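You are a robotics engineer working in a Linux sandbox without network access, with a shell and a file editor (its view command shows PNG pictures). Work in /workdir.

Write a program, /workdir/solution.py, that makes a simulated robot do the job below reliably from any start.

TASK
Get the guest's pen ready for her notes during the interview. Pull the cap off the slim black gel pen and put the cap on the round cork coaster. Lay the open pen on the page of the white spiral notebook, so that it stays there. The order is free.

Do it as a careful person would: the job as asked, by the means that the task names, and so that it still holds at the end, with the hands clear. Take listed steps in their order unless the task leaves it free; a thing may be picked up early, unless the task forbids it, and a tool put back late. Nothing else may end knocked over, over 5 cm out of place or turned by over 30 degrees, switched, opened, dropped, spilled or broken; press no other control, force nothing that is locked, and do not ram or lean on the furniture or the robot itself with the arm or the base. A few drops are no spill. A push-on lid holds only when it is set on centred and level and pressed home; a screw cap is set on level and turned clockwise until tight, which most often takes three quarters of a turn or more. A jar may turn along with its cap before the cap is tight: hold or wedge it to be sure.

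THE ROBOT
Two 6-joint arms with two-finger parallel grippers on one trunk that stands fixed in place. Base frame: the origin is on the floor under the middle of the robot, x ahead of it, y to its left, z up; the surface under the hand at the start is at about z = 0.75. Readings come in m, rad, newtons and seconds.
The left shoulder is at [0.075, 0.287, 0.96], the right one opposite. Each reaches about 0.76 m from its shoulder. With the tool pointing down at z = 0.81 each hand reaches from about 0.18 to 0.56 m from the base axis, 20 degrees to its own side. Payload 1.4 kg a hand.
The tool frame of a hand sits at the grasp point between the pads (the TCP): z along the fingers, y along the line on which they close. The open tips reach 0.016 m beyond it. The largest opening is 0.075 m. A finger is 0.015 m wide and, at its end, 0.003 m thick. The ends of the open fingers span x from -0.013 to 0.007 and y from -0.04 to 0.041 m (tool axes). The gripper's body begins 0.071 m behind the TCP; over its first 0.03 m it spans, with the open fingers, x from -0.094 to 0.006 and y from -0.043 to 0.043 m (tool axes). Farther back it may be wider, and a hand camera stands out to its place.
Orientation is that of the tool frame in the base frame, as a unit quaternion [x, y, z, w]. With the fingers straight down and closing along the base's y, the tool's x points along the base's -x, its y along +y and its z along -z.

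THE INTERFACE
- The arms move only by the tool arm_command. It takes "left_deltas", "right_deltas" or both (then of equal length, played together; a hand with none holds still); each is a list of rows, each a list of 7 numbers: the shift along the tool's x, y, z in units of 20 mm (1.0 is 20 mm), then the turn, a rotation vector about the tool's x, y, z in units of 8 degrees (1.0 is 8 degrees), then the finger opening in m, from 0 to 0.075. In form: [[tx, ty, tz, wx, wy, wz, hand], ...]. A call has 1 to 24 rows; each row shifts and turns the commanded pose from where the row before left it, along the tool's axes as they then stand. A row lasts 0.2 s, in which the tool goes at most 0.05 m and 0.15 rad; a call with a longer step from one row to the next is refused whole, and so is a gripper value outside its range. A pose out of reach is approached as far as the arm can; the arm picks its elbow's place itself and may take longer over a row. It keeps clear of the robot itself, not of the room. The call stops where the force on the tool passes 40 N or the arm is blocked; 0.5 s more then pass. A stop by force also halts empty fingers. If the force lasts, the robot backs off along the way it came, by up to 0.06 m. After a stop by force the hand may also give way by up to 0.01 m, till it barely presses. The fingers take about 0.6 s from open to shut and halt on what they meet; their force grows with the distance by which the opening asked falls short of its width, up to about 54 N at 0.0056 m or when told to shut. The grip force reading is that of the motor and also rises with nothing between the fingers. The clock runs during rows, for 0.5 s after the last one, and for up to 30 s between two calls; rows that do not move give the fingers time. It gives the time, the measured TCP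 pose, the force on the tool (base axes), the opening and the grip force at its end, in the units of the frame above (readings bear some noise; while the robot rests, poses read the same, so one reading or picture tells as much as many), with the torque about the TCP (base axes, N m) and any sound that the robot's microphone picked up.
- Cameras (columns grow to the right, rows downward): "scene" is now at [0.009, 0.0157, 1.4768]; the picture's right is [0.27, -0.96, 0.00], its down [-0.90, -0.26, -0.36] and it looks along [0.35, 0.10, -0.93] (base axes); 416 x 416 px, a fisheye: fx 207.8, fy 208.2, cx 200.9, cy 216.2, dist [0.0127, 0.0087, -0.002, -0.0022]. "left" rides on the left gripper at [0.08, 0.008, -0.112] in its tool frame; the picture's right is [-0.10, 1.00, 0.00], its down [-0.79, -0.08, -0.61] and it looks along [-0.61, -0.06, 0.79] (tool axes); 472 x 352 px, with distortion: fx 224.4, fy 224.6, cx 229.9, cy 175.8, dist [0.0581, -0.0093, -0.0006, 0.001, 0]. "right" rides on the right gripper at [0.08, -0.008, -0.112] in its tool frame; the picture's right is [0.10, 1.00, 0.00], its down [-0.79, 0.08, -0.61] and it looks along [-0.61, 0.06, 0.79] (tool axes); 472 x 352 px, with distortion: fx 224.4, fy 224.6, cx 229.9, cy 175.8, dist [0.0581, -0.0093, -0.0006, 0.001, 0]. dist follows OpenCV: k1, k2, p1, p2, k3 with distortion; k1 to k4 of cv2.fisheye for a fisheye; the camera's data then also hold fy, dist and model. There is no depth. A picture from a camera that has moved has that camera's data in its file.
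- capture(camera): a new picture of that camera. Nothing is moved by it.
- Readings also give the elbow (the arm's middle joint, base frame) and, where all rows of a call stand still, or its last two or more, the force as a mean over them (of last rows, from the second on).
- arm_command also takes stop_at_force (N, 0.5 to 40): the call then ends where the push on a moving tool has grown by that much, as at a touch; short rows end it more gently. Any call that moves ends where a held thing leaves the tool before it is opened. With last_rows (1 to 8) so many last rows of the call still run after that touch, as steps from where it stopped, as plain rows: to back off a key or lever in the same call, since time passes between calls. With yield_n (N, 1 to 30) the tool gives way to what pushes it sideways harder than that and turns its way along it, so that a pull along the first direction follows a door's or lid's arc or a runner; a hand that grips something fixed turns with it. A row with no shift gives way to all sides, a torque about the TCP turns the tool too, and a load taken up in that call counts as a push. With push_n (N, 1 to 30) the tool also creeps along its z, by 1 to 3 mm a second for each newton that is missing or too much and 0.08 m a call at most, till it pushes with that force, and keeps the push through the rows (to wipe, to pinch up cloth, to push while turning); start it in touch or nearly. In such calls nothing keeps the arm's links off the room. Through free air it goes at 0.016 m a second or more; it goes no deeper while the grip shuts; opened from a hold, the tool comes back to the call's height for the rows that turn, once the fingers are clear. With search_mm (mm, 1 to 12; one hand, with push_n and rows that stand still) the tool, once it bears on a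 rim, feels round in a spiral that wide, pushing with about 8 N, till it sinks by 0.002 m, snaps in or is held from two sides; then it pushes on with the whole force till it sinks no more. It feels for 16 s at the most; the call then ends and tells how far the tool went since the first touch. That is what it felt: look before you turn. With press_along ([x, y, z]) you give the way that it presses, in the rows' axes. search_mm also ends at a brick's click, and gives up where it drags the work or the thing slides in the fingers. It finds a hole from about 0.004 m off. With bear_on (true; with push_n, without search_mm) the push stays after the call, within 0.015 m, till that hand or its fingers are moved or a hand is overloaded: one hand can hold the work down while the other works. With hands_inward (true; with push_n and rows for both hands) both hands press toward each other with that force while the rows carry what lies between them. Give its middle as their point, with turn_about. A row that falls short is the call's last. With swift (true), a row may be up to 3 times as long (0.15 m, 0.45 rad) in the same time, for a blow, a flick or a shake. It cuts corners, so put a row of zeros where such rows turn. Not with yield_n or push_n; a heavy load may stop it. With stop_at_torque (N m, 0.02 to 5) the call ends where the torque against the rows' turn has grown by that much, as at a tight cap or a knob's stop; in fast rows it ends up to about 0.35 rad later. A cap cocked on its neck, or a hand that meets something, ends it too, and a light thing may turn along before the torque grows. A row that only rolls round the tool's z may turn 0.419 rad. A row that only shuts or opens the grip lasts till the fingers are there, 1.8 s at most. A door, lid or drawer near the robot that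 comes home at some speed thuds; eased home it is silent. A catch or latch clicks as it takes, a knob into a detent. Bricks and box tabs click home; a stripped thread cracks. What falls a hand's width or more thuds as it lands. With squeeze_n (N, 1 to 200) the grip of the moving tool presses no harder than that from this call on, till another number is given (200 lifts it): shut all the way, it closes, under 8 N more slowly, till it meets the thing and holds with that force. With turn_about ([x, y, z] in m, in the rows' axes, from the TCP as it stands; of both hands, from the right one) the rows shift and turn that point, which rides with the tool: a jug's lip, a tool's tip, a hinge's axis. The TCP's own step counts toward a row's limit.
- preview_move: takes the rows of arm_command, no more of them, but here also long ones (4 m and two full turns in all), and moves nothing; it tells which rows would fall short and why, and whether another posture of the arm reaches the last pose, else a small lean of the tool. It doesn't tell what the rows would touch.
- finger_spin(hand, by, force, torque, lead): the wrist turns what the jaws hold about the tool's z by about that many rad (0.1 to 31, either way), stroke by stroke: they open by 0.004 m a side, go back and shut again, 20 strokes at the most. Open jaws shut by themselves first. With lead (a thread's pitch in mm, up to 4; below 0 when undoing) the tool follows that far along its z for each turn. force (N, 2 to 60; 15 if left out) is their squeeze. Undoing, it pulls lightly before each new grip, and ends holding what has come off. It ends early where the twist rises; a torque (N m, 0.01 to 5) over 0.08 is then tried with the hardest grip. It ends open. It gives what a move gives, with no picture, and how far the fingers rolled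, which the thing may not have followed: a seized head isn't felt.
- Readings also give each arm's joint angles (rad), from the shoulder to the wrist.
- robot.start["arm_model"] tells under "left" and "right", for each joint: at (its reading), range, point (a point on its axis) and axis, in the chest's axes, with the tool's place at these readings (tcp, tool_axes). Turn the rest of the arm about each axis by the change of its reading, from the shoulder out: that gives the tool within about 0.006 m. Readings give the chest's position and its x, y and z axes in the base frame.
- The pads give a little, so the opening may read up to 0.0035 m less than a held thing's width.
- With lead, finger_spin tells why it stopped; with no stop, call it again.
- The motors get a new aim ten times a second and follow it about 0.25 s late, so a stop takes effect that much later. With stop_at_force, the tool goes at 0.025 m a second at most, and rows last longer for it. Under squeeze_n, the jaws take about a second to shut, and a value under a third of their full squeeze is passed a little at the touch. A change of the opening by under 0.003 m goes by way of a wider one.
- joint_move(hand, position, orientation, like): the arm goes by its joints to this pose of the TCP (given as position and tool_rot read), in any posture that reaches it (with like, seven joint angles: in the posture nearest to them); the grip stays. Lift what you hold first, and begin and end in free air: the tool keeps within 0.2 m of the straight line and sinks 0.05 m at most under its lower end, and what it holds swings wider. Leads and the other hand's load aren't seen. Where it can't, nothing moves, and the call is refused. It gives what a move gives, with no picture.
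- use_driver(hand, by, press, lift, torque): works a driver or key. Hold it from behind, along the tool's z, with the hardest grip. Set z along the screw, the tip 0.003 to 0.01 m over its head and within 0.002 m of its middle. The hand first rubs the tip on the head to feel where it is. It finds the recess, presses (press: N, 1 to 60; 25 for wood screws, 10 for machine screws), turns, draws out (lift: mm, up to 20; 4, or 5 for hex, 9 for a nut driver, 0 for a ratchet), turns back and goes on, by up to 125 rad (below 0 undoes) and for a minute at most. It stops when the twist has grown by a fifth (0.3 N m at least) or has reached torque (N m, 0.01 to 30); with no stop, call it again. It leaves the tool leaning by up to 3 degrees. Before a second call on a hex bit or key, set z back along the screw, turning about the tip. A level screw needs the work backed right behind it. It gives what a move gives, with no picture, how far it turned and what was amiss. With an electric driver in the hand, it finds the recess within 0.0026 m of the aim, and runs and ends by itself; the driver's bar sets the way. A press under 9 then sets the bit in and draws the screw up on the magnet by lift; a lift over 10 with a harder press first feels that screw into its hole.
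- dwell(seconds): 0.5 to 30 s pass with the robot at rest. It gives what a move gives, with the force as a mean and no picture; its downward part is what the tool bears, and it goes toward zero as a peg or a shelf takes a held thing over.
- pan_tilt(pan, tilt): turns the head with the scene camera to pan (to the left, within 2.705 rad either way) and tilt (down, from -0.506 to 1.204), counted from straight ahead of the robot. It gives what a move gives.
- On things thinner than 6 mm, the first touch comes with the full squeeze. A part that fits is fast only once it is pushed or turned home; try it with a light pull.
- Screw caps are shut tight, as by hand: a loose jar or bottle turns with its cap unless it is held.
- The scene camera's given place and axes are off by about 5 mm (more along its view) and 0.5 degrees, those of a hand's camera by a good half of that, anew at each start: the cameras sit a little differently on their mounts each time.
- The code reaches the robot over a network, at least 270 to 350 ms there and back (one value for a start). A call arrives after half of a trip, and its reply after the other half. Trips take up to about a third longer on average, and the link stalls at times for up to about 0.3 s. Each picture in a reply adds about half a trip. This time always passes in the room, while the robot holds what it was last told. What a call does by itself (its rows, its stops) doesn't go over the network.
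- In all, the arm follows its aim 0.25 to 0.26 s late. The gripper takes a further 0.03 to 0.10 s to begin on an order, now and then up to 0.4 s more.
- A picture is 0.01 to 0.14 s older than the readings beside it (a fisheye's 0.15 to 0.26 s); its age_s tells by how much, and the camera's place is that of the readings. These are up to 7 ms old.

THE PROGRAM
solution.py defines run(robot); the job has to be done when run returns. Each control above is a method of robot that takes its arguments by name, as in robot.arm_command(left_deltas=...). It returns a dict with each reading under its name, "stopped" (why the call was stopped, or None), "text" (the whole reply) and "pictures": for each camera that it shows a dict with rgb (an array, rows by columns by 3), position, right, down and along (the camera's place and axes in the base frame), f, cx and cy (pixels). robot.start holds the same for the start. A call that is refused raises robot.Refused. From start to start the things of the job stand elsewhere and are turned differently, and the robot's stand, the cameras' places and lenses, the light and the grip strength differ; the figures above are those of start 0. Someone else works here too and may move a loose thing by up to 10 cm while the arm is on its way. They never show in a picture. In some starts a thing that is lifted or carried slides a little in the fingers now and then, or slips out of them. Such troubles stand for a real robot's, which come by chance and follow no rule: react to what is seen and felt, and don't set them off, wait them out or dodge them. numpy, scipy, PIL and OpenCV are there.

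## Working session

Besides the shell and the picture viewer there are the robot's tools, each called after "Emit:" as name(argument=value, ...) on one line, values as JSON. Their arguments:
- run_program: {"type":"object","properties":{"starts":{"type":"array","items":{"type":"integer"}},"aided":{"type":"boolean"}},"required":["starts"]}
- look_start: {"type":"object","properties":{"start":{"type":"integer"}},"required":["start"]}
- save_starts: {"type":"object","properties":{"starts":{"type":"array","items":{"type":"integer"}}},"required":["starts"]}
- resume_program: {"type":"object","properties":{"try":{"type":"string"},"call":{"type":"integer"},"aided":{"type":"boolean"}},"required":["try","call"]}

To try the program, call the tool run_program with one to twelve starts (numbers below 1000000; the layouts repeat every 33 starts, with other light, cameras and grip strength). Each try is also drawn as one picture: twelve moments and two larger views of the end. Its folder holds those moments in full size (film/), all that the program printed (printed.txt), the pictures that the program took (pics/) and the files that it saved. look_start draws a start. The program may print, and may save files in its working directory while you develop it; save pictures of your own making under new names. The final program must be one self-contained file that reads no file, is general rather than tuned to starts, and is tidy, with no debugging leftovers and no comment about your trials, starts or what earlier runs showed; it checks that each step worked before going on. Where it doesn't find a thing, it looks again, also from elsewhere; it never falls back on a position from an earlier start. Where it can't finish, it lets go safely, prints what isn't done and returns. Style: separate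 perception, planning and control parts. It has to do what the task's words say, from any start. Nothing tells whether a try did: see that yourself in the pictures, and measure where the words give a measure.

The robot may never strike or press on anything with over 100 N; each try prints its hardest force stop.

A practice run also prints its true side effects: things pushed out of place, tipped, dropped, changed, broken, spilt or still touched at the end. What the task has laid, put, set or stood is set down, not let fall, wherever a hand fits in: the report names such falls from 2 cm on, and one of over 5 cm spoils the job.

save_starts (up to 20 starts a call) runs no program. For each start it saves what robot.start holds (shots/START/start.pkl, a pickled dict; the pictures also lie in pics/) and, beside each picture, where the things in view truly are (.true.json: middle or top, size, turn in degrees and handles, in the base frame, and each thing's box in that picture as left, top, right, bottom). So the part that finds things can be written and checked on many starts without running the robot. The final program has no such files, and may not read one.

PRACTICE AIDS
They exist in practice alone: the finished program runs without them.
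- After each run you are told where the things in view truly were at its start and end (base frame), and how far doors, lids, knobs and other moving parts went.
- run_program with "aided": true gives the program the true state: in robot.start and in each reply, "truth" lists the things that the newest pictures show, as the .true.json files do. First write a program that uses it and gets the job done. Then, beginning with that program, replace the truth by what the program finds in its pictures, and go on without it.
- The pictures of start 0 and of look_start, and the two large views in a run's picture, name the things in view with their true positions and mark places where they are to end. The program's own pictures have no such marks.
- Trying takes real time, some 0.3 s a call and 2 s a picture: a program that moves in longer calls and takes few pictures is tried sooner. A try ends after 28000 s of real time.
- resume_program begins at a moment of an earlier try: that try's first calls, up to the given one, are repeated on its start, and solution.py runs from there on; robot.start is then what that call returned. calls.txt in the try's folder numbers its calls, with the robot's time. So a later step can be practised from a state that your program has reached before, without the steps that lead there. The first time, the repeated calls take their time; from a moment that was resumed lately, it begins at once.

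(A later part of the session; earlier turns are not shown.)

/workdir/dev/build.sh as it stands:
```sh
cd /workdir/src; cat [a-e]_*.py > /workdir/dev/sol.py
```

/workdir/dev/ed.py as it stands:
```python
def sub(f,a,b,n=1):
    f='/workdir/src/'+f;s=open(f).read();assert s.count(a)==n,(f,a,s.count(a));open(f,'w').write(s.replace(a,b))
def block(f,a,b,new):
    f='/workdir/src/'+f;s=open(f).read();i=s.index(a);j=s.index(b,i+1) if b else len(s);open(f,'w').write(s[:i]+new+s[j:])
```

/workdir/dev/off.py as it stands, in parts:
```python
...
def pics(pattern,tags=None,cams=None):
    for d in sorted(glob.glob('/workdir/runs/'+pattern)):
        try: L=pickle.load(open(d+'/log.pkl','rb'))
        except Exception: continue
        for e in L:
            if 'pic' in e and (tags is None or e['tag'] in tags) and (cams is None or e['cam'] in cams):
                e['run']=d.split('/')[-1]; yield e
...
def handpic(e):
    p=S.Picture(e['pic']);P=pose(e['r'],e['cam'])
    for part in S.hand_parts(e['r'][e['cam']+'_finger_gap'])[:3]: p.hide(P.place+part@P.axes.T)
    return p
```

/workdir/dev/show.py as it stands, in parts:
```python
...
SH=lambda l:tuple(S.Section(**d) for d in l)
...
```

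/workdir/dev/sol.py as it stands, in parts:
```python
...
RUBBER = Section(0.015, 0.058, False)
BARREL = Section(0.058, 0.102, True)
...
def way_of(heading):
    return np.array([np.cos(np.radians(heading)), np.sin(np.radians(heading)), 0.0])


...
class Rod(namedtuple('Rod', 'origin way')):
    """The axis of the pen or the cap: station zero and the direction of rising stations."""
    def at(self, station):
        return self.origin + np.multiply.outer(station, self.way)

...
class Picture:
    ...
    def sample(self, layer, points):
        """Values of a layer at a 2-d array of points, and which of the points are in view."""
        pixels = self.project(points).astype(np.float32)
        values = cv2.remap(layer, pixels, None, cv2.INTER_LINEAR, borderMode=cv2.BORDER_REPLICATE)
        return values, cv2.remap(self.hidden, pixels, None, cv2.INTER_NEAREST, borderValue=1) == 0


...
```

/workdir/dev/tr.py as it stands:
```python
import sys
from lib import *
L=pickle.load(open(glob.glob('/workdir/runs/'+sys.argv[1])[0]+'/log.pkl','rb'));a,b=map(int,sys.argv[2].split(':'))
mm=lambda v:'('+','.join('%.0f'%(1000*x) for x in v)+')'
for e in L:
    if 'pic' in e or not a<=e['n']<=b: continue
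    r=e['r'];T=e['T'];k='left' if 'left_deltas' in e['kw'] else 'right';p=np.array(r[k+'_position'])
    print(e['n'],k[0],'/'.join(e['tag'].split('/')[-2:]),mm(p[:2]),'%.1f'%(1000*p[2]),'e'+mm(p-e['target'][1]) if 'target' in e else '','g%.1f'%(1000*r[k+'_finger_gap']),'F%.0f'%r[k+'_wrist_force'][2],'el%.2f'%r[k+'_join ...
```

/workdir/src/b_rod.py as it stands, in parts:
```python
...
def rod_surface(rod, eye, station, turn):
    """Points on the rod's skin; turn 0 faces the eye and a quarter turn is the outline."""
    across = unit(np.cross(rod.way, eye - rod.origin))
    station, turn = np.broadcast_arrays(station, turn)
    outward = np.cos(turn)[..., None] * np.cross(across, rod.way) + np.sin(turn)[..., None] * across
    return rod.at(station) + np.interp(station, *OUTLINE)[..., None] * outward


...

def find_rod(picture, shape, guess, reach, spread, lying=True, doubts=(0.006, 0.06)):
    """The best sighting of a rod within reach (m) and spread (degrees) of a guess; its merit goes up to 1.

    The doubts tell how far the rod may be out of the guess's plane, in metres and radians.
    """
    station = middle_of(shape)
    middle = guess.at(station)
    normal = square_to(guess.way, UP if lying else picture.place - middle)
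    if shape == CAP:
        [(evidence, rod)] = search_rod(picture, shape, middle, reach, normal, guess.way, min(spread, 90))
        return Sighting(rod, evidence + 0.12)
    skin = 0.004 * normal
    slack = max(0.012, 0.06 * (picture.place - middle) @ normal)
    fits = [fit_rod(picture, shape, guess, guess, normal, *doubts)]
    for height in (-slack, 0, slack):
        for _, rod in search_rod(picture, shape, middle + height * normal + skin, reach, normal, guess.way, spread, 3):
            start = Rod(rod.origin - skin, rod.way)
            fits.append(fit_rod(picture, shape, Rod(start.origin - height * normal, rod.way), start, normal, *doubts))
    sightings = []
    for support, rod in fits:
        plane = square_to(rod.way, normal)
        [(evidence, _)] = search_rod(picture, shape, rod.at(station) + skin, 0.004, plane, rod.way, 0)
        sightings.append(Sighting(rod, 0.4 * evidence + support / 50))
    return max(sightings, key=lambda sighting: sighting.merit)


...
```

Emit:
run_program(starts=[22,24,25,27,30,31,32], aided=true)

```text
start 22: the program ran to its end; ended at 220 s after 104 calls; force stops 0; side effects: none; picture: runs/012_start22/film.png
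truly, at the start (base frame, m): gel pen middle [0.52, -0.139, 0.755], turned -120.0 degrees; coaster middle [0.519, -0.319, 0.753], turned 40.0 degrees; spiral notebook middle [0.651, 0.027, 0.761], turned 45.0 degrees; lid middle [0.29, -0.43, 0.96], turned 20.0 degrees; water bottle middle [0.29, -0.43, 0.856], turned 20.0 degrees; pen cap middle [0.582, -0.176, 0.756], turned -120.0 degrees; tall glass middle [0.36, -0.53, 0.825], turned 0.0 degrees
truly, at the end (base frame, m): gel pen middle [0.611, 0.046, 0.768], turned -117.0 degrees; coaster middle [0.521, -0.315, 0.753], turned 41.0 degrees; spiral notebook middle [0.651, 0.028, 0.761], turned 45.0 degrees; lid middle [0.29, -0.43, 0.96], turned 20.0 degrees; water bottle middle [0.29, -0.43, 0.856], turned 20.0 degrees; tall glass middle [0.36, -0.53, 0.825], turned 0.0 degrees; mug middle [0.37, -0.69, 0.797], turned -160.0 degrees; dial middle [0.52, -0.62, 0.798], turned to 0.0 degrees (shut 0.0, open 355.0); kitchen timer middle [0.52, -0.62, 0.767], turned 10.0 degrees; pen cap middle [0.521, -0.314, 0.763], turned 155.0 degrees; sponge middle [0.6, -0.49, 0.766]
truly, parts that move: dial turns from 0 (shut) to 355 (open) degrees: 0 at the start, 0 to 0 on the way, 0 at the end; guest boom forearm turns from 0 (shut) to 45 (open) degrees: -0 at the start, -0 to -0 on the way, -0 at the end; guest boom arm turns from 0 (shut) to 45 (open) degrees: -0 at the start, -0 to -0 on the way, -0 at the end; guest shock mount turns from 0 (shut) to 20 (open) degrees: -0 at the start, -0 to -0 on the way, -0 at the end; guest microphone clamp slides from -2 (shut) to 3 (open) mm: -0 at the start, -0 to -0 on the way, -0 at the end; guest pop screen turns from 0 (shut) to 150 (open) degrees: -0 at the start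, -0 to -0 on the way, -0 at the end
faults ['A']
Setback: the right hand lost its hold.
Done.
calls 104 t 219 cpu 17

start 24: the program ran to its end; ended at 631 s after 306 calls; force stops 0; side effects: notebook was pushed out of place; picture: runs/012_start24/film.png
truly, at the start (base frame, m): gel pen middle [0.52, -0.189, 0.755], turned -120.0 degrees; coaster middle [0.635, -0.353, 0.753], turned 84.0 degrees; spiral notebook middle [0.651, -0.023, 0.761], turned 45.0 degrees; lid middle [0.29, -0.48, 0.96], turned 20.0 degrees; water bottle middle [0.29, -0.48, 0.856], turned 20.0 degrees; pen cap middle [0.582, -0.226, 0.756], turned -120.0 degrees
truly, at the end (base frame, m): gel pen middle [0.393, -0.17, 0.755], turned -21.0 degrees; coaster middle [0.643, -0.362, 0.753], turned 84.0 degrees; spiral notebook middle [0.531, -0.159, 0.761], turned -22.0 degrees; lid middle [0.29, -0.48, 0.96], turned 20.0 degrees; water bottle middle [0.29, -0.48, 0.856], turned 20.0 degrees; tall glass middle [0.36, -0.58, 0.825], turned 0.0 degrees; mug middle [0.37, -0.74, 0.797], turned -160.0 degrees; dial middle [0.52, -0.67, 0.798], turned to 0.0 degrees (shut 0.0, open 355.0); kitchen timer middle [0.52, -0.67, 0.767], turned 10.0 degrees; sponge middle [0.6, -0.54, 0.766]
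truly, parts that move: dial turns from 0 (shut) to 355 (open) degrees: 0 at the start, 0 to 0 on the way, 0 at the end; guest boom forearm turns from 0 (shut) to 45 (open) degrees: -0 at the start, -0 to -0 on the way, -0 at the end; guest boom arm turns from 0 (shut) to 45 (open) degrees: -0 at the start, -0 to -0 on the way, -0 at the end; guest shock mount turns from 0 (shut) to 20 (open) degrees: -0 at the start, -0 to -0 on the way, -0 at the end; guest microphone clamp slides from -2 (shut) to 3 (open) mm: -0 at the start, -0 to -0 on the way, -0 at the end; guest pop screen turns from 0 (shut) to 150 (open) degrees: -0 at the start, -0 to -0 on the way, -0 at the end; guest boom swivel turns from 0 (shut) to 40 (open) degrees: -0 at the start, -0 to -0 on the way, -0 at the end
faults ['B']
Setback: the left hand lost its hold.
Setback: the right hand missed its grip.
Setback: the right hand missed its grip.
Setback: the left hand lost its hold.
Setback: the left hand lost its hold.
Setback: it no longer lies where it was seen.
Setback: it no longer lies where it was seen.
Setback: it no longer lies where it was seen.
Setback: the left hand lost its hold.
Giving up: too many tries failed.
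Not done: put the cap on the coaster; lay the open pen on the page.
calls 306 t 631 cpu 82

start 25: the program ran to its end; ended at 439 s after 196 calls; force stops 0; side effects: none; picture: runs/012_start25/film.png
truly, at the start (base frame, m): gel pen middle [0.52, -0.139, 0.755], turned -120.0 degrees; coaster middle [0.487, -0.265, 0.753], turned 82.0 degrees; spiral notebook middle [0.651, 0.027, 0.761], turned 45.0 degrees; water bottle middle [0.29, -0.43, 0.856], turned 20.0 degrees; pen cap middle [0.582, -0.176, 0.756], turned -120.0 degrees; tall glass middle [0.36, -0.53, 0.825], turned 0.0 degrees; sponge middle [0.6, -0.49, 0.766]
truly, at the end (base frame, m): gel pen middle [0.631, 0.034, 0.768], turned -116.0 degrees; coaster middle [0.487, -0.265, 0.753], turned 82.0 degrees; spiral notebook middle [0.651, 0.027, 0.761], turned 45.0 degrees; lid middle [0.29, -0.43, 0.96], turned 20.0 degrees; water bottle middle [0.29, -0.43, 0.856], turned 20.0 degrees; tall glass middle [0.36, -0.53, 0.825], turned 0.0 degrees; mug middle [0.37, -0.69, 0.797], turned -160.0 degrees; dial middle [0.52, -0.62, 0.798], turned to 0.0 degrees (shut 0.0, open 355.0); kitchen timer middle [0.52, -0.62, 0.767], turned 10.0 degrees; pen cap middle [0.484, -0.262, 0.762], turned -115.0 degrees; sponge middle [0.6, -0.49, 0.766]
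truly, parts that move: dial turns from 0 (shut) to 355 (open) degrees: 0 at the start, 0 to 0 on the way, 0 at the end; guest boom forearm turns from 0 (shut) to 45 (open) degrees: -0 at the start, -0 to -0 on the way, -0 at the end; guest boom arm turns from 0 (shut) to 45 (open) degrees: -0 at the start, -0 to -0 on the way, -0 at the end; guest shock mount turns from 0 (shut) to 20 (open) degrees: -0 at the start, -0 to -0 on the way, -0 at the end; guest microphone clamp slides from -2 (shut) to 3 (open) mm: -0 at the start, -0 to -0 on the way, -0 at the end; guest pop screen turns from 0 (shut) to 150 (open) degrees: -0 at the start, -0 to -0 on the way, -0 at the end
faults ['b']
Setback: the left hand lost its hold.
Setback: it no longer lies where it was seen.
Setback: it no longer lies where it was seen.
Setback: it no longer lies where it was seen.
Setback: it no longer lies where it was seen.
Done.
calls 196 t 438 cpu 68

start 27: the program ran to its end; ended at 219 s after 102 calls; force stops 0; side effects: none; picture: runs/012_start27/film.png
truly, at the start (base frame, m): gel pen middle [0.52, -0.089, 0.755], turned -120.0 degrees; coaster middle [0.556, -0.237, 0.753], turned -169.0 degrees; spiral notebook middle [0.651, 0.077, 0.761], turned 45.0 degrees; pen cap middle [0.582, -0.126, 0.756], turned -120.0 degrees; water bottle middle [0.29, -0.38, 0.856], turned 20.0 degrees; sponge middle [0.6, -0.44, 0.766]
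truly, at the end (base frame, m): gel pen middle [0.629, 0.075, 0.768], turned -113.0 degrees; coaster middle [0.556, -0.237, 0.753], turned -169.0 degrees; spiral notebook middle [0.651, 0.077, 0.761], turned 45.0 degrees; lid middle [0.29, -0.38, 0.96], turned 20.0 degrees; water bottle middle [0.29, -0.38, 0.856], turned 20.0 degrees; tall glass middle [0.36, -0.48, 0.825], turned 0.0 degrees; mug middle [0.37, -0.64, 0.797], turned -160.0 degrees; dial middle [0.52, -0.57, 0.798], turned to 0.0 degrees (shut 0.0, open 355.0); kitchen timer middle [0.52, -0.57, 0.767], turned 10.0 degrees; sponge middle [0.6, -0.44, 0.766]
truly, parts that move: dial turns from 0 (shut) to 355 (open) degrees: 0 at the start, 0 to 0 on the way, 0 at the end; guest boom forearm turns from 0 (shut) to 45 (open) degrees: -0 at the start, -0 to -0 on the way, -0 at the end; guest boom arm turns from 0 (shut) to 45 (open) degrees: -0 at the start, -0 to -0 on the way, -0 at the end; guest shock mount turns from 0 (shut) to 20 (open) degrees: -0 at the start, -0 to -0 on the way, -0 at the end; guest microphone clamp slides from -2 (shut) to 3 (open) mm: -0 at the start, -0 to -0 on the way, -0 at the end; guest pop screen turns from 0 (shut) to 150 (open) degrees: -0 at the start, -0 to -0 on the way, -0 at the end
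faults ['C']
Setback: the right hand lost its hold.
Done.
calls 102 t 219 cpu 21

start 30: the program ran to its end; ended at 308 s after 138 calls; force stops 0; side effects: none; picture: runs/012_start30/film.png
truly, at the start (base frame, m): gel pen middle [0.52, -0.089, 0.755], turned -120.0 degrees; coaster middle [0.671, -0.245, 0.753], turned 58.0 degrees; spiral notebook middle [0.651, 0.077, 0.761], turned 45.0 degrees; lid middle [0.29, -0.38, 0.96], turned 20.0 degrees; water bottle middle [0.29, -0.38, 0.856], turned 20.0 degrees; tall glass middle [0.36, -0.48, 0.825], turned 0.0 degrees; mug middle [0.37, -0.64, 0.797], turned -160.0 degrees; dial middle [0.52, -0.57, 0.798], turned to 0.0 degrees (shut 0.0, open 355.0); kitchen timer middle [0.52, -0.57, 0.767], turned 10.0 degrees; sponge middle [0.6, -0.44, 0.766]
truly, at the end (base frame, m): gel pen middle [0.63, 0.036, 0.768], turned 67.0 degrees; coaster middle [0.671, -0.25, 0.753], turned 58.0 degrees; spiral notebook middle [0.651, 0.077, 0.761], turned 45.0 degrees; lid middle [0.29, -0.38, 0.96], turned 20.0 degrees; water bottle middle [0.29, -0.38, 0.856], turned 20.0 degrees; tall glass middle [0.36, -0.48, 0.825], turned 0.0 degrees; mug middle [0.37, -0.64, 0.797], turned -160.0 degrees; dial middle [0.52, -0.57, 0.798], turned to 0.0 degrees (shut 0.0, open 355.0); kitchen timer middle [0.52, -0.57, 0.767], turned 10.0 degrees; sponge middle [0.6, -0.44, 0.766]
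truly, parts that move: dial turns from 0 (shut) to 355 (open) degrees: 0 at the start, 0 to 0 on the way, 0 at the end; guest boom forearm turns from 0 (shut) to 45 (open) degrees: -0 at the start, -0 to -0 on the way, -0 at the end; guest boom arm turns from 0 (shut) to 45 (open) degrees: -0 at the start, -0 to -0 on the way, -0 at the end; guest shock mount turns from 0 (shut) to 20 (open) degrees: -0 at the start, -0 to -0 on the way, -0 at the end; guest pop screen turns from 0 (shut) to 150 (open) degrees: -0 at the start, -0 to -0 on the way, -0 at the end
faults ['D']
Setback: the right hand lost its hold.
Done.
calls 138 t 307 cpu 23

start 31: the program ran to its end; ended at 238 s after 106 calls; force stops 0; side effects: none; picture: runs/012_start31/film.png
truly, at the start (base frame, m): gel pen middle [0.47, -0.139, 0.755], turned -120.0 degrees; coaster middle [0.571, -0.275, 0.753], turned -77.0 degrees; spiral notebook middle [0.601, 0.027, 0.761], turned 45.0 degrees; pen cap middle [0.532, -0.176, 0.756], turned -120.0 degrees; water bottle middle [0.24, -0.43, 0.856], turned 20.0 degrees; sponge middle [0.55, -0.49, 0.766]; marker pen cap middle [0.643, -0.435, 0.759], turned 85.0 degrees
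truly, at the end (base frame, m): gel pen middle [0.587, 0.02, 0.768], turned -115.0 degrees; coaster middle [0.571, -0.274, 0.753], turned -77.0 degrees; spiral notebook middle [0.601, 0.027, 0.761], turned 45.0 degrees; lid middle [0.24, -0.43, 0.96], turned 20.0 degrees; water bottle middle [0.24, -0.43, 0.856], turned 20.0 degrees; tall glass middle [0.31, -0.53, 0.825], turned 0.0 degrees; mug middle [0.32, -0.69, 0.797], turned -160.0 degrees; dial middle [0.47, -0.62, 0.798], turned to 0.0 degrees (shut 0.0, open 355.0); kitchen timer middle [0.47, -0.62, 0.767], turned 10.0 degrees; sponge middle [0.55, -0.49, 0.766]; highlighter cap middle [0.634, -0.504, 0.759], turned 98.0 degrees; pen cap middle [0.569, -0.276, 0.762], turned 68.0 degrees; marker pen cap middle [0.643, -0.435, 0.759], turned 85.0 degrees
truly, parts that move: guest pop screen turns from 0 (shut) to 150 (open) degrees: -0 at the start, -0 to -0 on the way, -0 at the end; dial turns from 0 (shut) to 355 (open) degrees: 0 at the start, 0 to 0 on the way, 0 at the end; guest boom forearm turns from 0 (shut) to 45 (open) degrees: -0 at the start, -0 to -0 on the way, -0 at the end; guest boom arm turns from 0 (shut) to 45 (open) degrees: -0 at the start, -0 to -0 on the way, -0 at the end; guest shock mount turns from 0 (shut) to 20 (open) degrees: -0 at the start, -0 to -0 on the way, -0 at the end; guest microphone clamp slides from -2 (shut) to 3 (open) mm: -0 at the start, -0 to -0 on the way, -0 at the end
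faults ['F']
Setback: the right hand lost its hold.
Done.
calls 106 t 237 cpu 16

start 32: the program ran to its end; ended at 540 s after 292 calls; force stops 0; side effects: none; picture: runs/012_start32/film.png
truly, at the start (base frame, m): gel pen middle [0.52, -0.189, 0.755], turned -120.0 degrees; coaster middle [0.649, -0.373, 0.753], turned -177.0 degrees; spiral notebook middle [0.651, -0.023, 0.761], turned 45.0 degrees; lid middle [0.29, -0.48, 0.96], turned 20.0 degrees; water bottle middle [0.29, -0.48, 0.856], turned 20.0 degrees; pen cap middle [0.582, -0.226, 0.756], turned -120.0 degrees
truly, at the end (base frame, m): gel pen middle [0.462, -0.163, 0.755], turned 85.0 degrees; coaster middle [0.649, -0.373, 0.753], turned -177.0 degrees; spiral notebook middle [0.663, -0.033, 0.761], turned 46.0 degrees; lid middle [0.29, -0.48, 0.96], turned 20.0 degrees; water bottle middle [0.29, -0.48, 0.856], turned 20.0 degrees; tall glass middle [0.36, -0.58, 0.825], turned 0.0 degrees; mug middle [0.37, -0.74, 0.797], turned -160.0 degrees; dial middle [0.52, -0.67, 0.798], turned to 0.0 degrees (shut 0.0, open 355.0); kitchen timer middle [0.52, -0.67, 0.767], turned 10.0 degrees; sponge middle [0.6, -0.54, 0.766]
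truly, parts that move: dial turns from 0 (shut) to 355 (open) degrees: 0 at the start, 0 to 0 on the way, 0 at the end; guest boom forearm turns from 0 (shut) to 45 (open) degrees: -0 at the start, -0 to -0 on the way, -0 at the end; guest boom arm turns from 0 (shut) to 45 (open) degrees: -0 at the start, -0 to -0 on the way, -0 at the end; guest shock mount turns from 0 (shut) to 20 (open) degrees: -0 at the start, -0 to -0 on the way, -0 at the end; guest microphone clamp slides from -2 (shut) to 3 (open) mm: -0 at the start, -0 to -0 on the way, -0 at the end; guest pop screen turns from 0 (shut) to 150 (open) degrees: -0 at the start, -0 to -0 on the way, -0 at the end
faults ['A', 'B']
Setback: the right hand lost its hold.
Setback: the right hand lost its hold.
Setback: the left hand lost its hold.
Setback: the fingers keep coming down beside the grip.
Setback: the fingers keep coming down beside the grip.
Setback: the fingers keep coming down beside the grip.
Setback: the left hand lost its hold.
Setback: the left hand missed its grip.
Setback: the fingers keep coming down beside the grip.
Setback: it no longer lies where it was seen.
Setback: the left hand lost its hold.
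Giving up: too many tries failed.
Not done: put the cap on the coaster; lay the open pen on the page.
calls 292 t 540 cpu 69
```

```bash
cd /workdir; python dev/tr.py 012_start24 38:100 "gel pen,pen cap,spiral notebook" | grep -v touch_down | cut -c1-150; python dev/show.py 012_start24 40:150
```

```text
38 l take_barrel/move (445,-158) 824.5 e(1,0,2) g49.9 F1 el1.61 pen(462,-149,800) cap(534,-160,799) ook(651,-23,761) 
39 l grip/open_to (445,-159) 825.0  g9.9 F2 el1.61 pen(462,-151,801) cap(534,-160,799) ook(651,-23,761) 
40 r uncap/move (593,-177) 805.1 e(0,2,4) g12.6 F1 el1.22 pen(467,-149,802) cap(587,-166,803) ook(651,-23,761)  heard: pop
41 r make_room/move (582,-246) 801.3 e(1,-0,-4) g12.6 F0 el1.22 pen(467,-149,802) cap(576,-237,797) ook(651,-23,761) 
42 l hover/move (600,-11) 813.1  g0.0 F0 el0.73 pen(456,-169,755) cap(576,-237,798) ook(651,-23,761)  heard: thud
43 l back_off/open_to (599,-10) 810.1  g29.9 F-0 el0.70 pen(456,-169,755) cap(576,-238,798) ook(651,-23,761) 
44 l back_off/move (568,5) 867.6 e(-3,2,-5) g29.9 F-0 el0.99 pen(456,-169,755) cap(577,-238,798) ook(651,-23,761) 
45 l go_high/move (407,98) 1030.5 e(1,-1,0) g29.9 F-3 el0.98 pen(456,-169,755) cap(577,-238,798) ook(651,-23,761) 
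46 l go_high/move (289,494) 1030.8 e(-1,1,1) g29.9 F-2 el1.39 pen(456,-169,755) cap(577,-238,798) ook(651,-23,761) 
47 r hover/move (661,-355) 806.6 e(0,1,0) g12.4 F-0 el0.75 pen(456,-169,755) cap(659,-353,803) ook(651,-23,761) 
49 r hover/move (625,-350) 797.5 e(-2,-0,-7) g12.4 F-1 el0.72 pen(456,-169,755) cap(621,-351,791) ook(651,-23,761) 
51 r lay/move (625,-350) 792.3 e(-2,-0,2) g12.4 F-1 el0.76 pen(456,-169,755) cap(621,-351,786) ook(651,-23,761) 
57 r deliver/lay (626,-352) 789.3  g12.4 F-1 el0.78 pen(456,-169,755) cap(623,-351,783) ook(651,-23,761) 
58 r release/open_to (627,-352) 790.2  g17.5 F0 el0.77 pen(456,-169,755) cap(613,-347,762) ook(651,-23,761) 
59 r release/open_to (627,-352) 791.0  g29.4 F-0 el0.76 pen(456,-169,755) cap(613,-347,762) ook(651,-23,761) 
60 r back_off/move (606,-342) 853.0 e(-1,1,-3) g29.4 F-0 el0.86 pen(456,-169,755) cap(613,-347,762) ook(651,-23,761) 
61 r travel/move (595,-335) 854.9 e(4,1,5) g74.5 F0 el0.84 pen(456,-169,755) cap(613,-347,762) ook(651,-23,761) 
63 r travel/move (572,-329) 856.9 e(2,0,3) g74.5 F1 el0.66 pen(456,-169,755) cap(613,-347,762) ook(651,-23,761) 
65 r pick/move (561,-332) 816.6 e(-4,-0,-4) g39.6 F-2 el1.17 pen(456,-169,755) cap(613,-347,762) ook(651,-23,761) 
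67 r pick/move (582,-336) 804.8 e(-1,1,4) g39.6 F2 el1.04 pen(456,-169,755) cap(613,-347,762) ook(651,-23,761) 
69 r pick/move (587,-339) 788.0 e(1,1,2) g39.6 F1 el1.01 pen(456,-169,755) cap(613,-347,762) ook(651,-23,761) 
79 r pick/move (580,-339) 797.0 e(0,0,-4) g39.6 F-1 el1.07 pen(456,-169,755) cap(615,-347,762) ook(651,-23,761) 
81 r pick/move (581,-338) 789.5 e(0,1,4) g39.6 F3 el1.09 pen(456,-169,755) cap(615,-347,762) ook(651,-23,761) 
91 r pick/move (587,-341) 798.2 e(-1,-1,-2) g39.6 F-3 el0.99 pen(456,-169,755) cap(615,-347,762) ook(651,-23,761) 
93 r pick/move (590,-340) 787.7 e(1,0,2) g39.6 F1 el0.99 pen(456,-169,755) cap(615,-347,762) ook(651,-23,761) 
27
```

View /workdir/m.png

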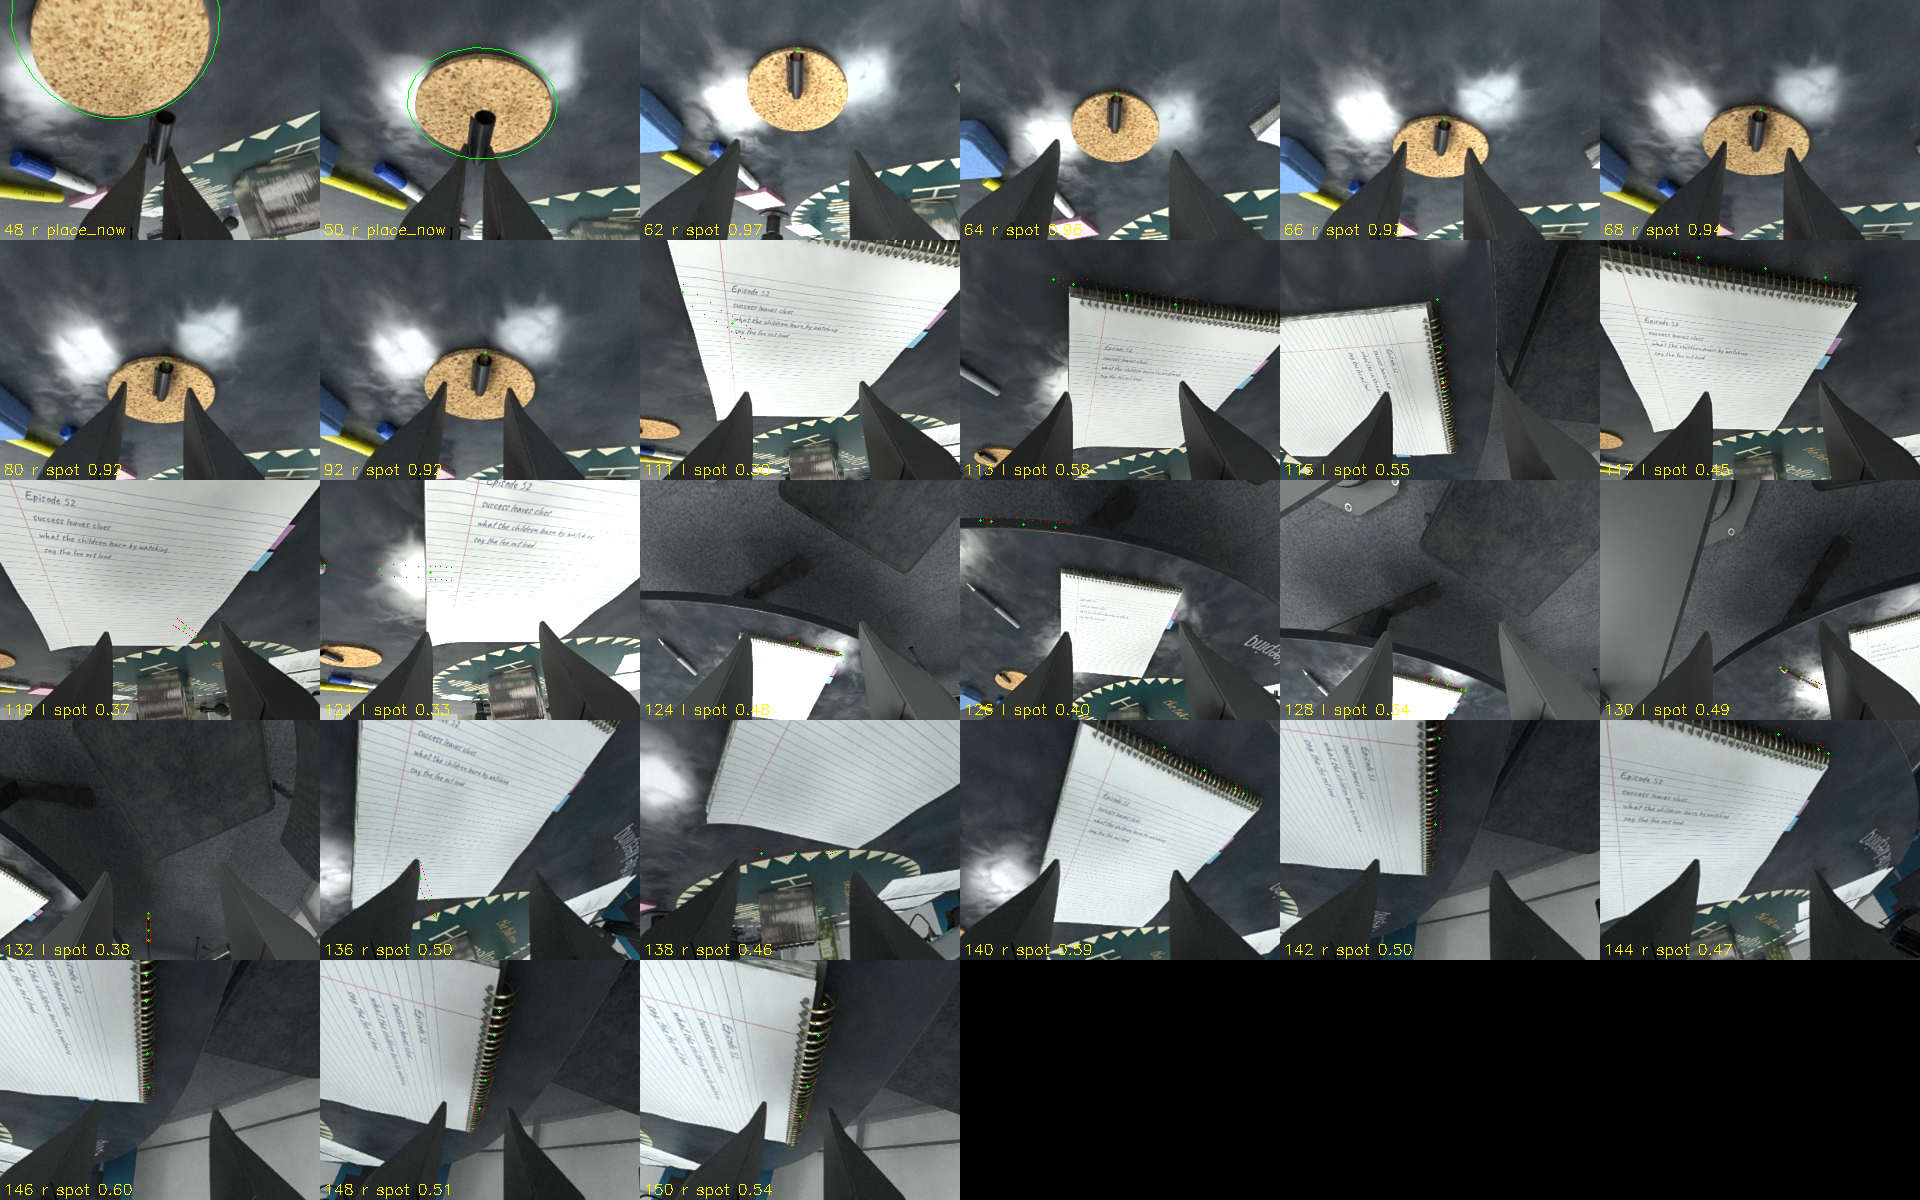

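```bash
cd /workdir; python dev/tr.py 012_start32 58:175 "gel pen,pen cap" | grep -v 'touch_down\|go_high\|back_off' | cut -c1-120; python dev/show.py 012_start32 60:200; cp m.png m2.png; python dev/show.py 012_start25 60:200
```

```text
58 r uncap/move (593,-186) 798.3 e(-0,2,4) g9.0 F2 el1.08 pen(469,-146,778) cap(588,-173,785)  heard: pop
59 r make_room/move (582,-255) 799.2  g0.0 F1 el1.06 pen(469,-146,778) cap(558,-169,755) 
64 l hover/move (606,4) 811.2  g0.0 F0 el0.75 pen(462,-163,755) cap(558,-169,755) 
70 l travel/move (564,22) 874.7 e(-3,-1,2) g74.9 F0 el0.93 pen(462,-163,755) cap(558,-169,755) 
72 l travel/move (504,19) 874.3 e(-5,2,-7) g74.9 F-1 el1.01 pen(462,-163,755) cap(558,-169,755) 
74 l travel/move (485,57) 874.4 e(-5,0,-3) g74.9 F0 el1.18 pen(462,-163,755) cap(558,-169,755) 
76 l pick/move (516,38) 816.5 e(2,-2,2) g40.2 F-0 el1.01 pen(462,-163,755) cap(558,-169,755) 
78 l pick/move (524,44) 792.1 e(1,-0,2) g40.2 F1 el1.01 pen(462,-163,755) cap(558,-169,755) 
80 l pick/move (510,36) 778.9 e(8,5,4) g40.2 F0 el1.11 pen(462,-163,755) cap(558,-169,755) 
87 l pick/move (507,40) 786.2 e(-3,-0,-5) g40.2 F-2 el1.11 pen(462,-163,755) cap(558,-169,755) 
89 l pick/move (498,28) 779.0 e(1,2,3) g40.2 F1 el1.15 pen(462,-163,755) cap(558,-169,755) 
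96 l pick/move (519,45) 798.3 e(-1,0,1) g40.2 F0 el1.03 pen(462,-163,755) cap(558,-169,755) 
98 l pick/move (523,52) 778.0 e(-2,-1,5) g39.8 F4 el1.06 pen(462,-163,755) cap(558,-169,755) 
106 l travel/move (488,47) 873.5 e(-3,1,-4) g74.9 F-0 el1.11 pen(462,-163,755) cap(558,-169,755) 
108 l pick/move (479,-2) 814.7 e(0,-1,1) g40.2 F1 el1.07 pen(462,-163,755) cap(558,-169,755) 
110 l pick/move (500,21) 793.5 e(0,-1,0) g40.2 F0 el1.07 pen(462,-163,755) cap(558,-169,755) 
112 l pick/move (509,32) 778.2 e(-0,-3,5) g40.2 F4 el1.11 pen(462,-163,755) cap(558,-169,755) 
119 l pick/move (514,45) 790.4 e(2,1,0) g40.2 F-2 el1.07 pen(462,-163,755) cap(558,-169,755) 
121 l pick/move (498,28) 779.3 e(1,0,0) g40.2 F0 el1.13 pen(462,-163,755) cap(558,-169,755) 
128 l pick/move (514,39) 798.6 e(-1,-1,-2) g40.2 F-0 el1.04 pen(462,-163,755) cap(558,-169,755) 
130 l pick/move (524,49) 787.6 e(1,1,1) g40.2 F1 el1.02 pen(462,-163,755) cap(558,-169,755) 
140 l travel/move (480,34) 874.0 e(-0,1,-3) g74.9 F0 el1.14 pen(462,-163,755) cap(558,-169,755) 
142 l pick/move (512,36) 826.0 e(2,-1,3) g40.2 F-1 el1.01 pen(462,-163,755) cap(558,-169,755) 
144 l pick/move (522,49) 794.9 e(-1,-0,-1) g40.2 F2 el1.03 pen(462,-163,755) cap(558,-169,755) 
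146 l pick/move (511,39) 778.0 e(3,3,6) g39.8 F6 el1.09 pen(462,-163,755) cap(558,-169,755) 
153 l pick/move (534,58) 785.9 e(-0,-1,0) g40.2 F1 el0.99 pen(462,-163,755) cap(558,-169,755) 
155 l pick/move (525,47) 778.9 e(8,4,7) g40.2 F1 el1.06 pen(462,-163,755) cap(558,-169,755) 
162 l pick/move (535,59) 786.9 e(-0,-1,-2) g40.2 F0 el0.99 pen(462,-163,755) cap(558,-169,755) 
164 l pick/move (524,48) 778.2 e(7,0,9) g40.2 F-0 el1.09 pen(462,-163,755) cap(558,-169,755) 
172 l travel/move (483,44) 871.5 e(-4,1,-6) g74.9 F0 el1.14 pen(462,-163,755) cap(558,-169,755) 
174 l pick/move (507,25) 811.4 e(-0,-2,0) g40.2 F1 el1.01 pen(462,-163,755) cap(558,-169,755) 
44
46
```

View /workdir/m2.png

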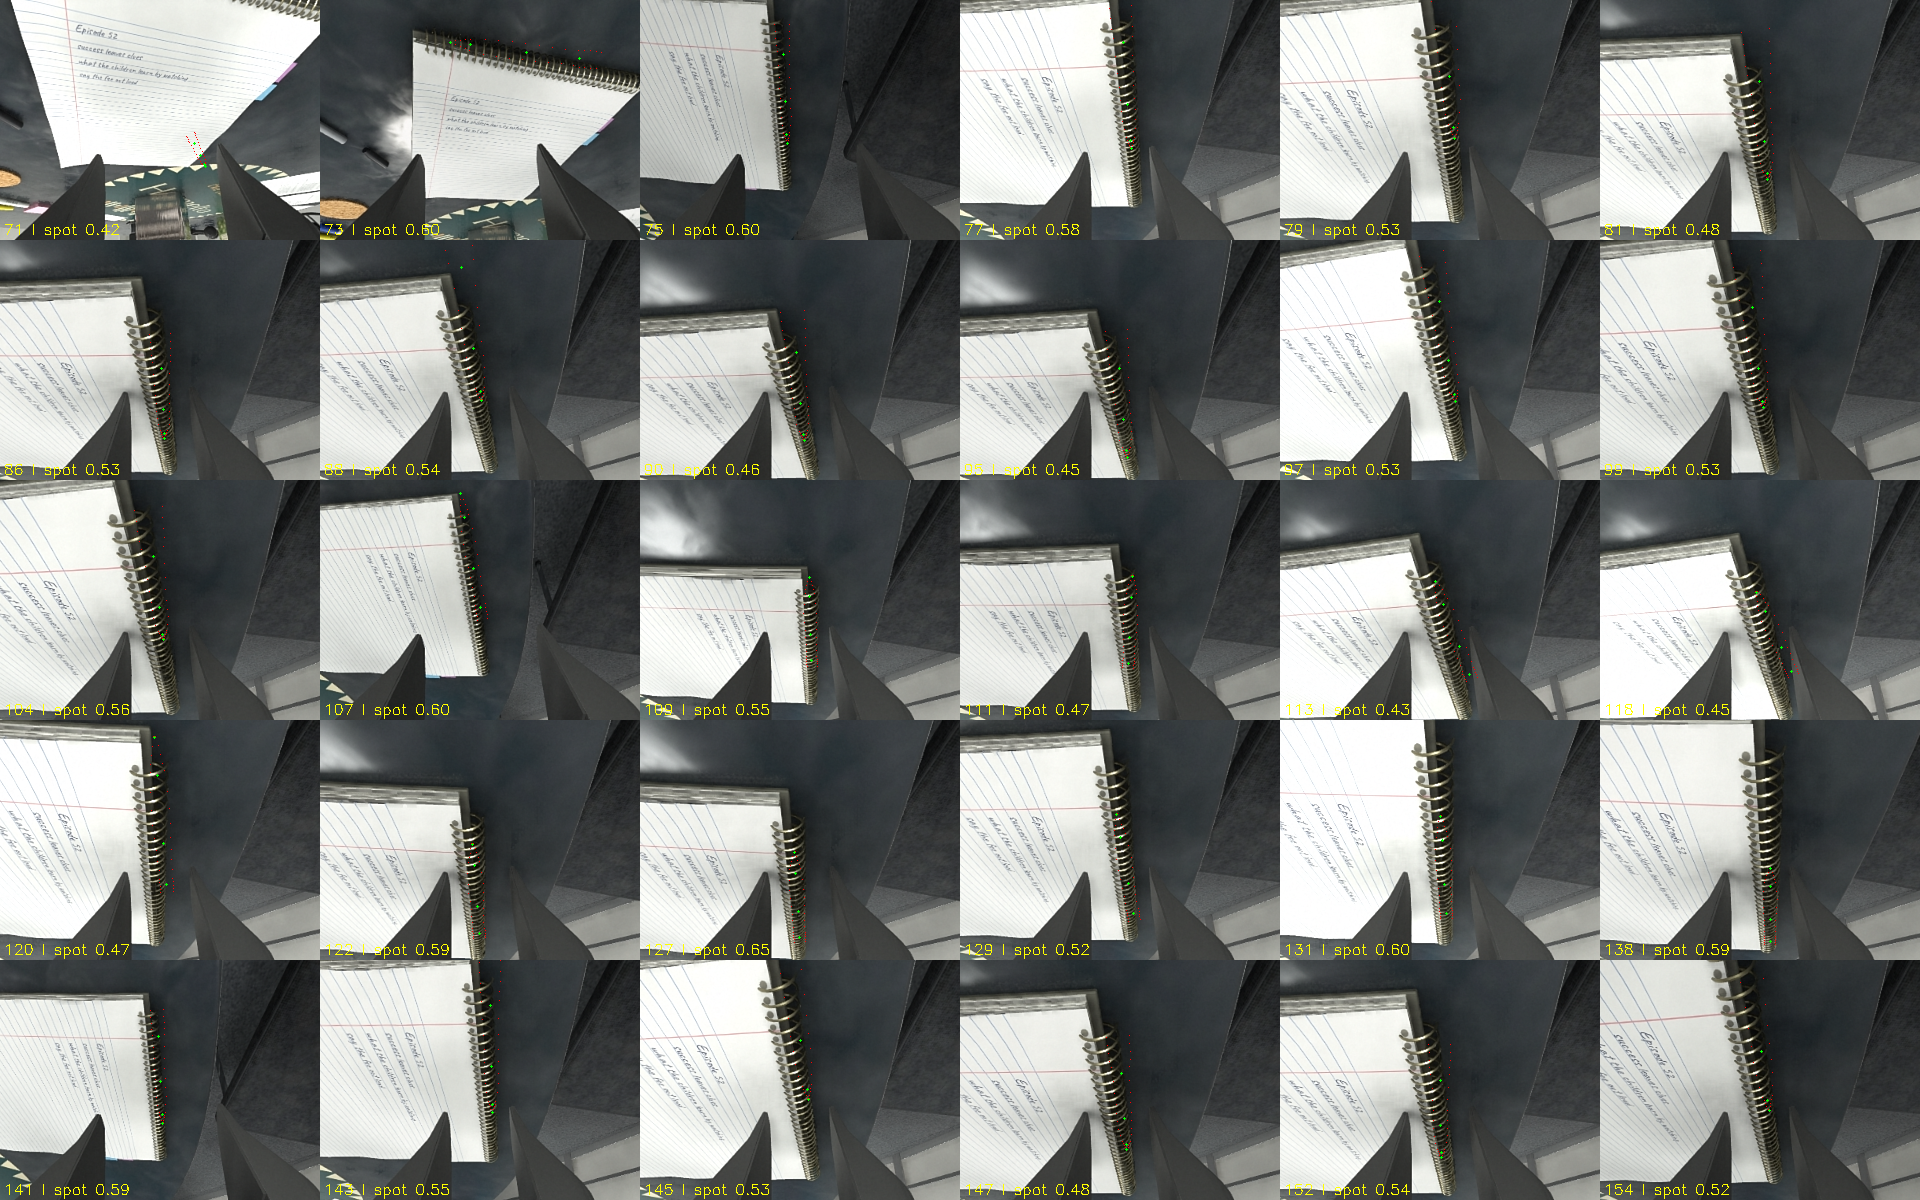

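```bash
cd /workdir/dev; python - <<'E'
from ed import *
sub('b_rod.py','''def find_rod(''','''def pen_contrast(picture, rod):
    """By how much nearly all of the barrel is lighter in tone than nearly all of the rubber."""
    tones = []
    for section, share in ((BARREL, 20), (RUBBER, 80)):
        stations = np.linspace(section.start + 0.004, section.end - 0.004, 40)
        tone, seen = picture.sample(picture.tone, rod_surface(rod, picture.place, stations[:, None], (-0.4, 0, 0.4)))
        if seen.all(axis=1).sum() < 4:
            return 0.0
        tones.append(np.percentile(np.median(tone, axis=1)[seen.all(axis=1)], share))
    return tones[0] - tones[1]


def find_rod(''')
E
sh build.sh; cat > t6.py <<'E'
from show import *
import collections
def label(e,rod,shape):
    t=e['T'].get('gel pen')
    if not t: return None
    return np.linalg.norm((rod.at(.058)-t['centre'])[:2])<.04 and rod.way@S.way_of(t['yaw']+90)>.9
if __name__=='__main__':
  D=collections.defaultdict(list)
  for e in pics('01[0-9]*'):
    for n,a,k,v in e['found']:
        if n!='find_rod' or len(a[0])==1: continue
        sh=SH(a[0]);rod=S.Rod(**v['rod']);c=S.pen_contrast(handpic(e),rod)
        D[('open' if sh==S.OPEN_PEN else 'capped',e['tag'].split('/')[-2],label(e,rod,sh))].append((c,v['merit'],e['run'][1:3]+'_'+e['run'][9:],e['n']))
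  for k in sorted(D,key=str):
    v=np.array([x[:2] for x in D[k]]);w=sorted(D[k],reverse=not k[2])[:3]
    print(k,len(v),'c',np.percentile(v[:,0],[0,10,50,90,100]).round(2),'m',np.percentile(v[:,1],[0,50,100]).round(2),' '.join('%.2f/%.2f@%s:%d'%x for x in w))
E
python t6.py
```

```text
('capped', 'follow', np.False_) 12 c [0.   0.   0.27 0.63 0.66] m [0.5  0.63 0.67] 0.66/0.62@12_27:33 0.63/0.62@10_7:56 0.60/0.65@12_27:44
('capped', 'follow', np.True_) 104 c [0.   0.   0.57 0.66 0.71] m [0.45 0.65 0.71] 0.00/0.45@11_14:15 0.00/0.47@12_30:15 0.00/0.48@11_20:15
('capped', 'guesses', np.True_) 24 c [0.31 0.54 0.57 0.6  0.64] m [0.49 0.84 0.9 ] 0.31/0.64@11_10:9 0.52/0.81@11_18:9 0.54/0.49@11_21:9
('capped', 'hold_up', np.False_) 1 c [0.43 0.43 0.43 0.43 0.43] m [0.44 0.44 0.44] 0.43/0.44@12_30:81
('capped', 'hold_up', np.True_) 23 c [0.   0.27 0.61 0.69 0.78] m [0.35 0.54 0.61] 0.00/0.48@12_32:46 0.00/0.53@12_22:28 0.22/0.41@10_26:29
('capped', 'inspect', np.False_) 3 c [0.54 0.54 0.56 0.56 0.56] m [0.92 0.92 0.95] 0.56/0.92@10_7:30 0.56/0.92@10_7:50 0.54/0.95@12_27:31
('capped', 'inspect', np.True_) 26 c [0.46 0.49 0.53 0.57 0.67] m [0.84 0.92 0.94] 0.46/0.88@10_19:11 0.47/0.92@11_15:10 0.48/0.87@11_20:11
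('capped', 'take_barrel', np.False_) 2 c [0.56 0.57 0.58 0.59 0.59] m [0.83 0.85 0.87] 0.59/0.87@12_30:84 0.56/0.83@12_30:86
('capped', 'take_barrel', np.True_) 78 c [0.19 0.49 0.63 1.09 1.24] m [0.43 0.76 0.85] 0.19/0.58@11_20:36 0.35/0.55@11_20:38 0.37/0.66@12_24:33
('open', 'follow', np.False_) 106 c [-1.63 -1.01 -0.43 -0.07  0.42] m [0.31 0.53 0.65] 0.42/0.44@12_24:280 0.22/0.39@12_24:273 0.20/0.55@12_32:242
('open', 'follow', np.True_) 10 c [0.66 0.72 0.85 1.02 1.03] m [0.53 0.65 0.71] 0.66/0.69@12_25:162 0.73/0.70@12_25:164 0.75/0.71@12_25:139
('open', 'guesses', np.False_) 5 c [-0.41 -0.32 -0.01  0.19  0.3 ] m [0.34 0.38 0.48] 0.30/0.36@12_25:133 0.03/0.38@12_24:132 -0.01/0.40@12_24:126
('open', 'guesses', np.True_) 2 c [0.6  0.61 0.68 0.74 0.76] m [0.49 0.58 0.67] 0.60/0.67@12_25:135 0.76/0.49@12_24:130
('open', 'inspect', np.False_) 59 c [-1.27 -0.93 -0.28  0.76  1.21] m [0.3  0.56 0.67] 1.21/0.50@12_24:136 1.15/0.30@12_24:111 1.04/0.37@12_24:119
('open', 'inspect', np.True_) 18 c [0.42 0.56 0.64 0.71 0.72] m [0.48 0.64 0.72] 0.42/0.57@10_26:75 0.55/0.56@11_20:77 0.57/0.55@10_7:116
```

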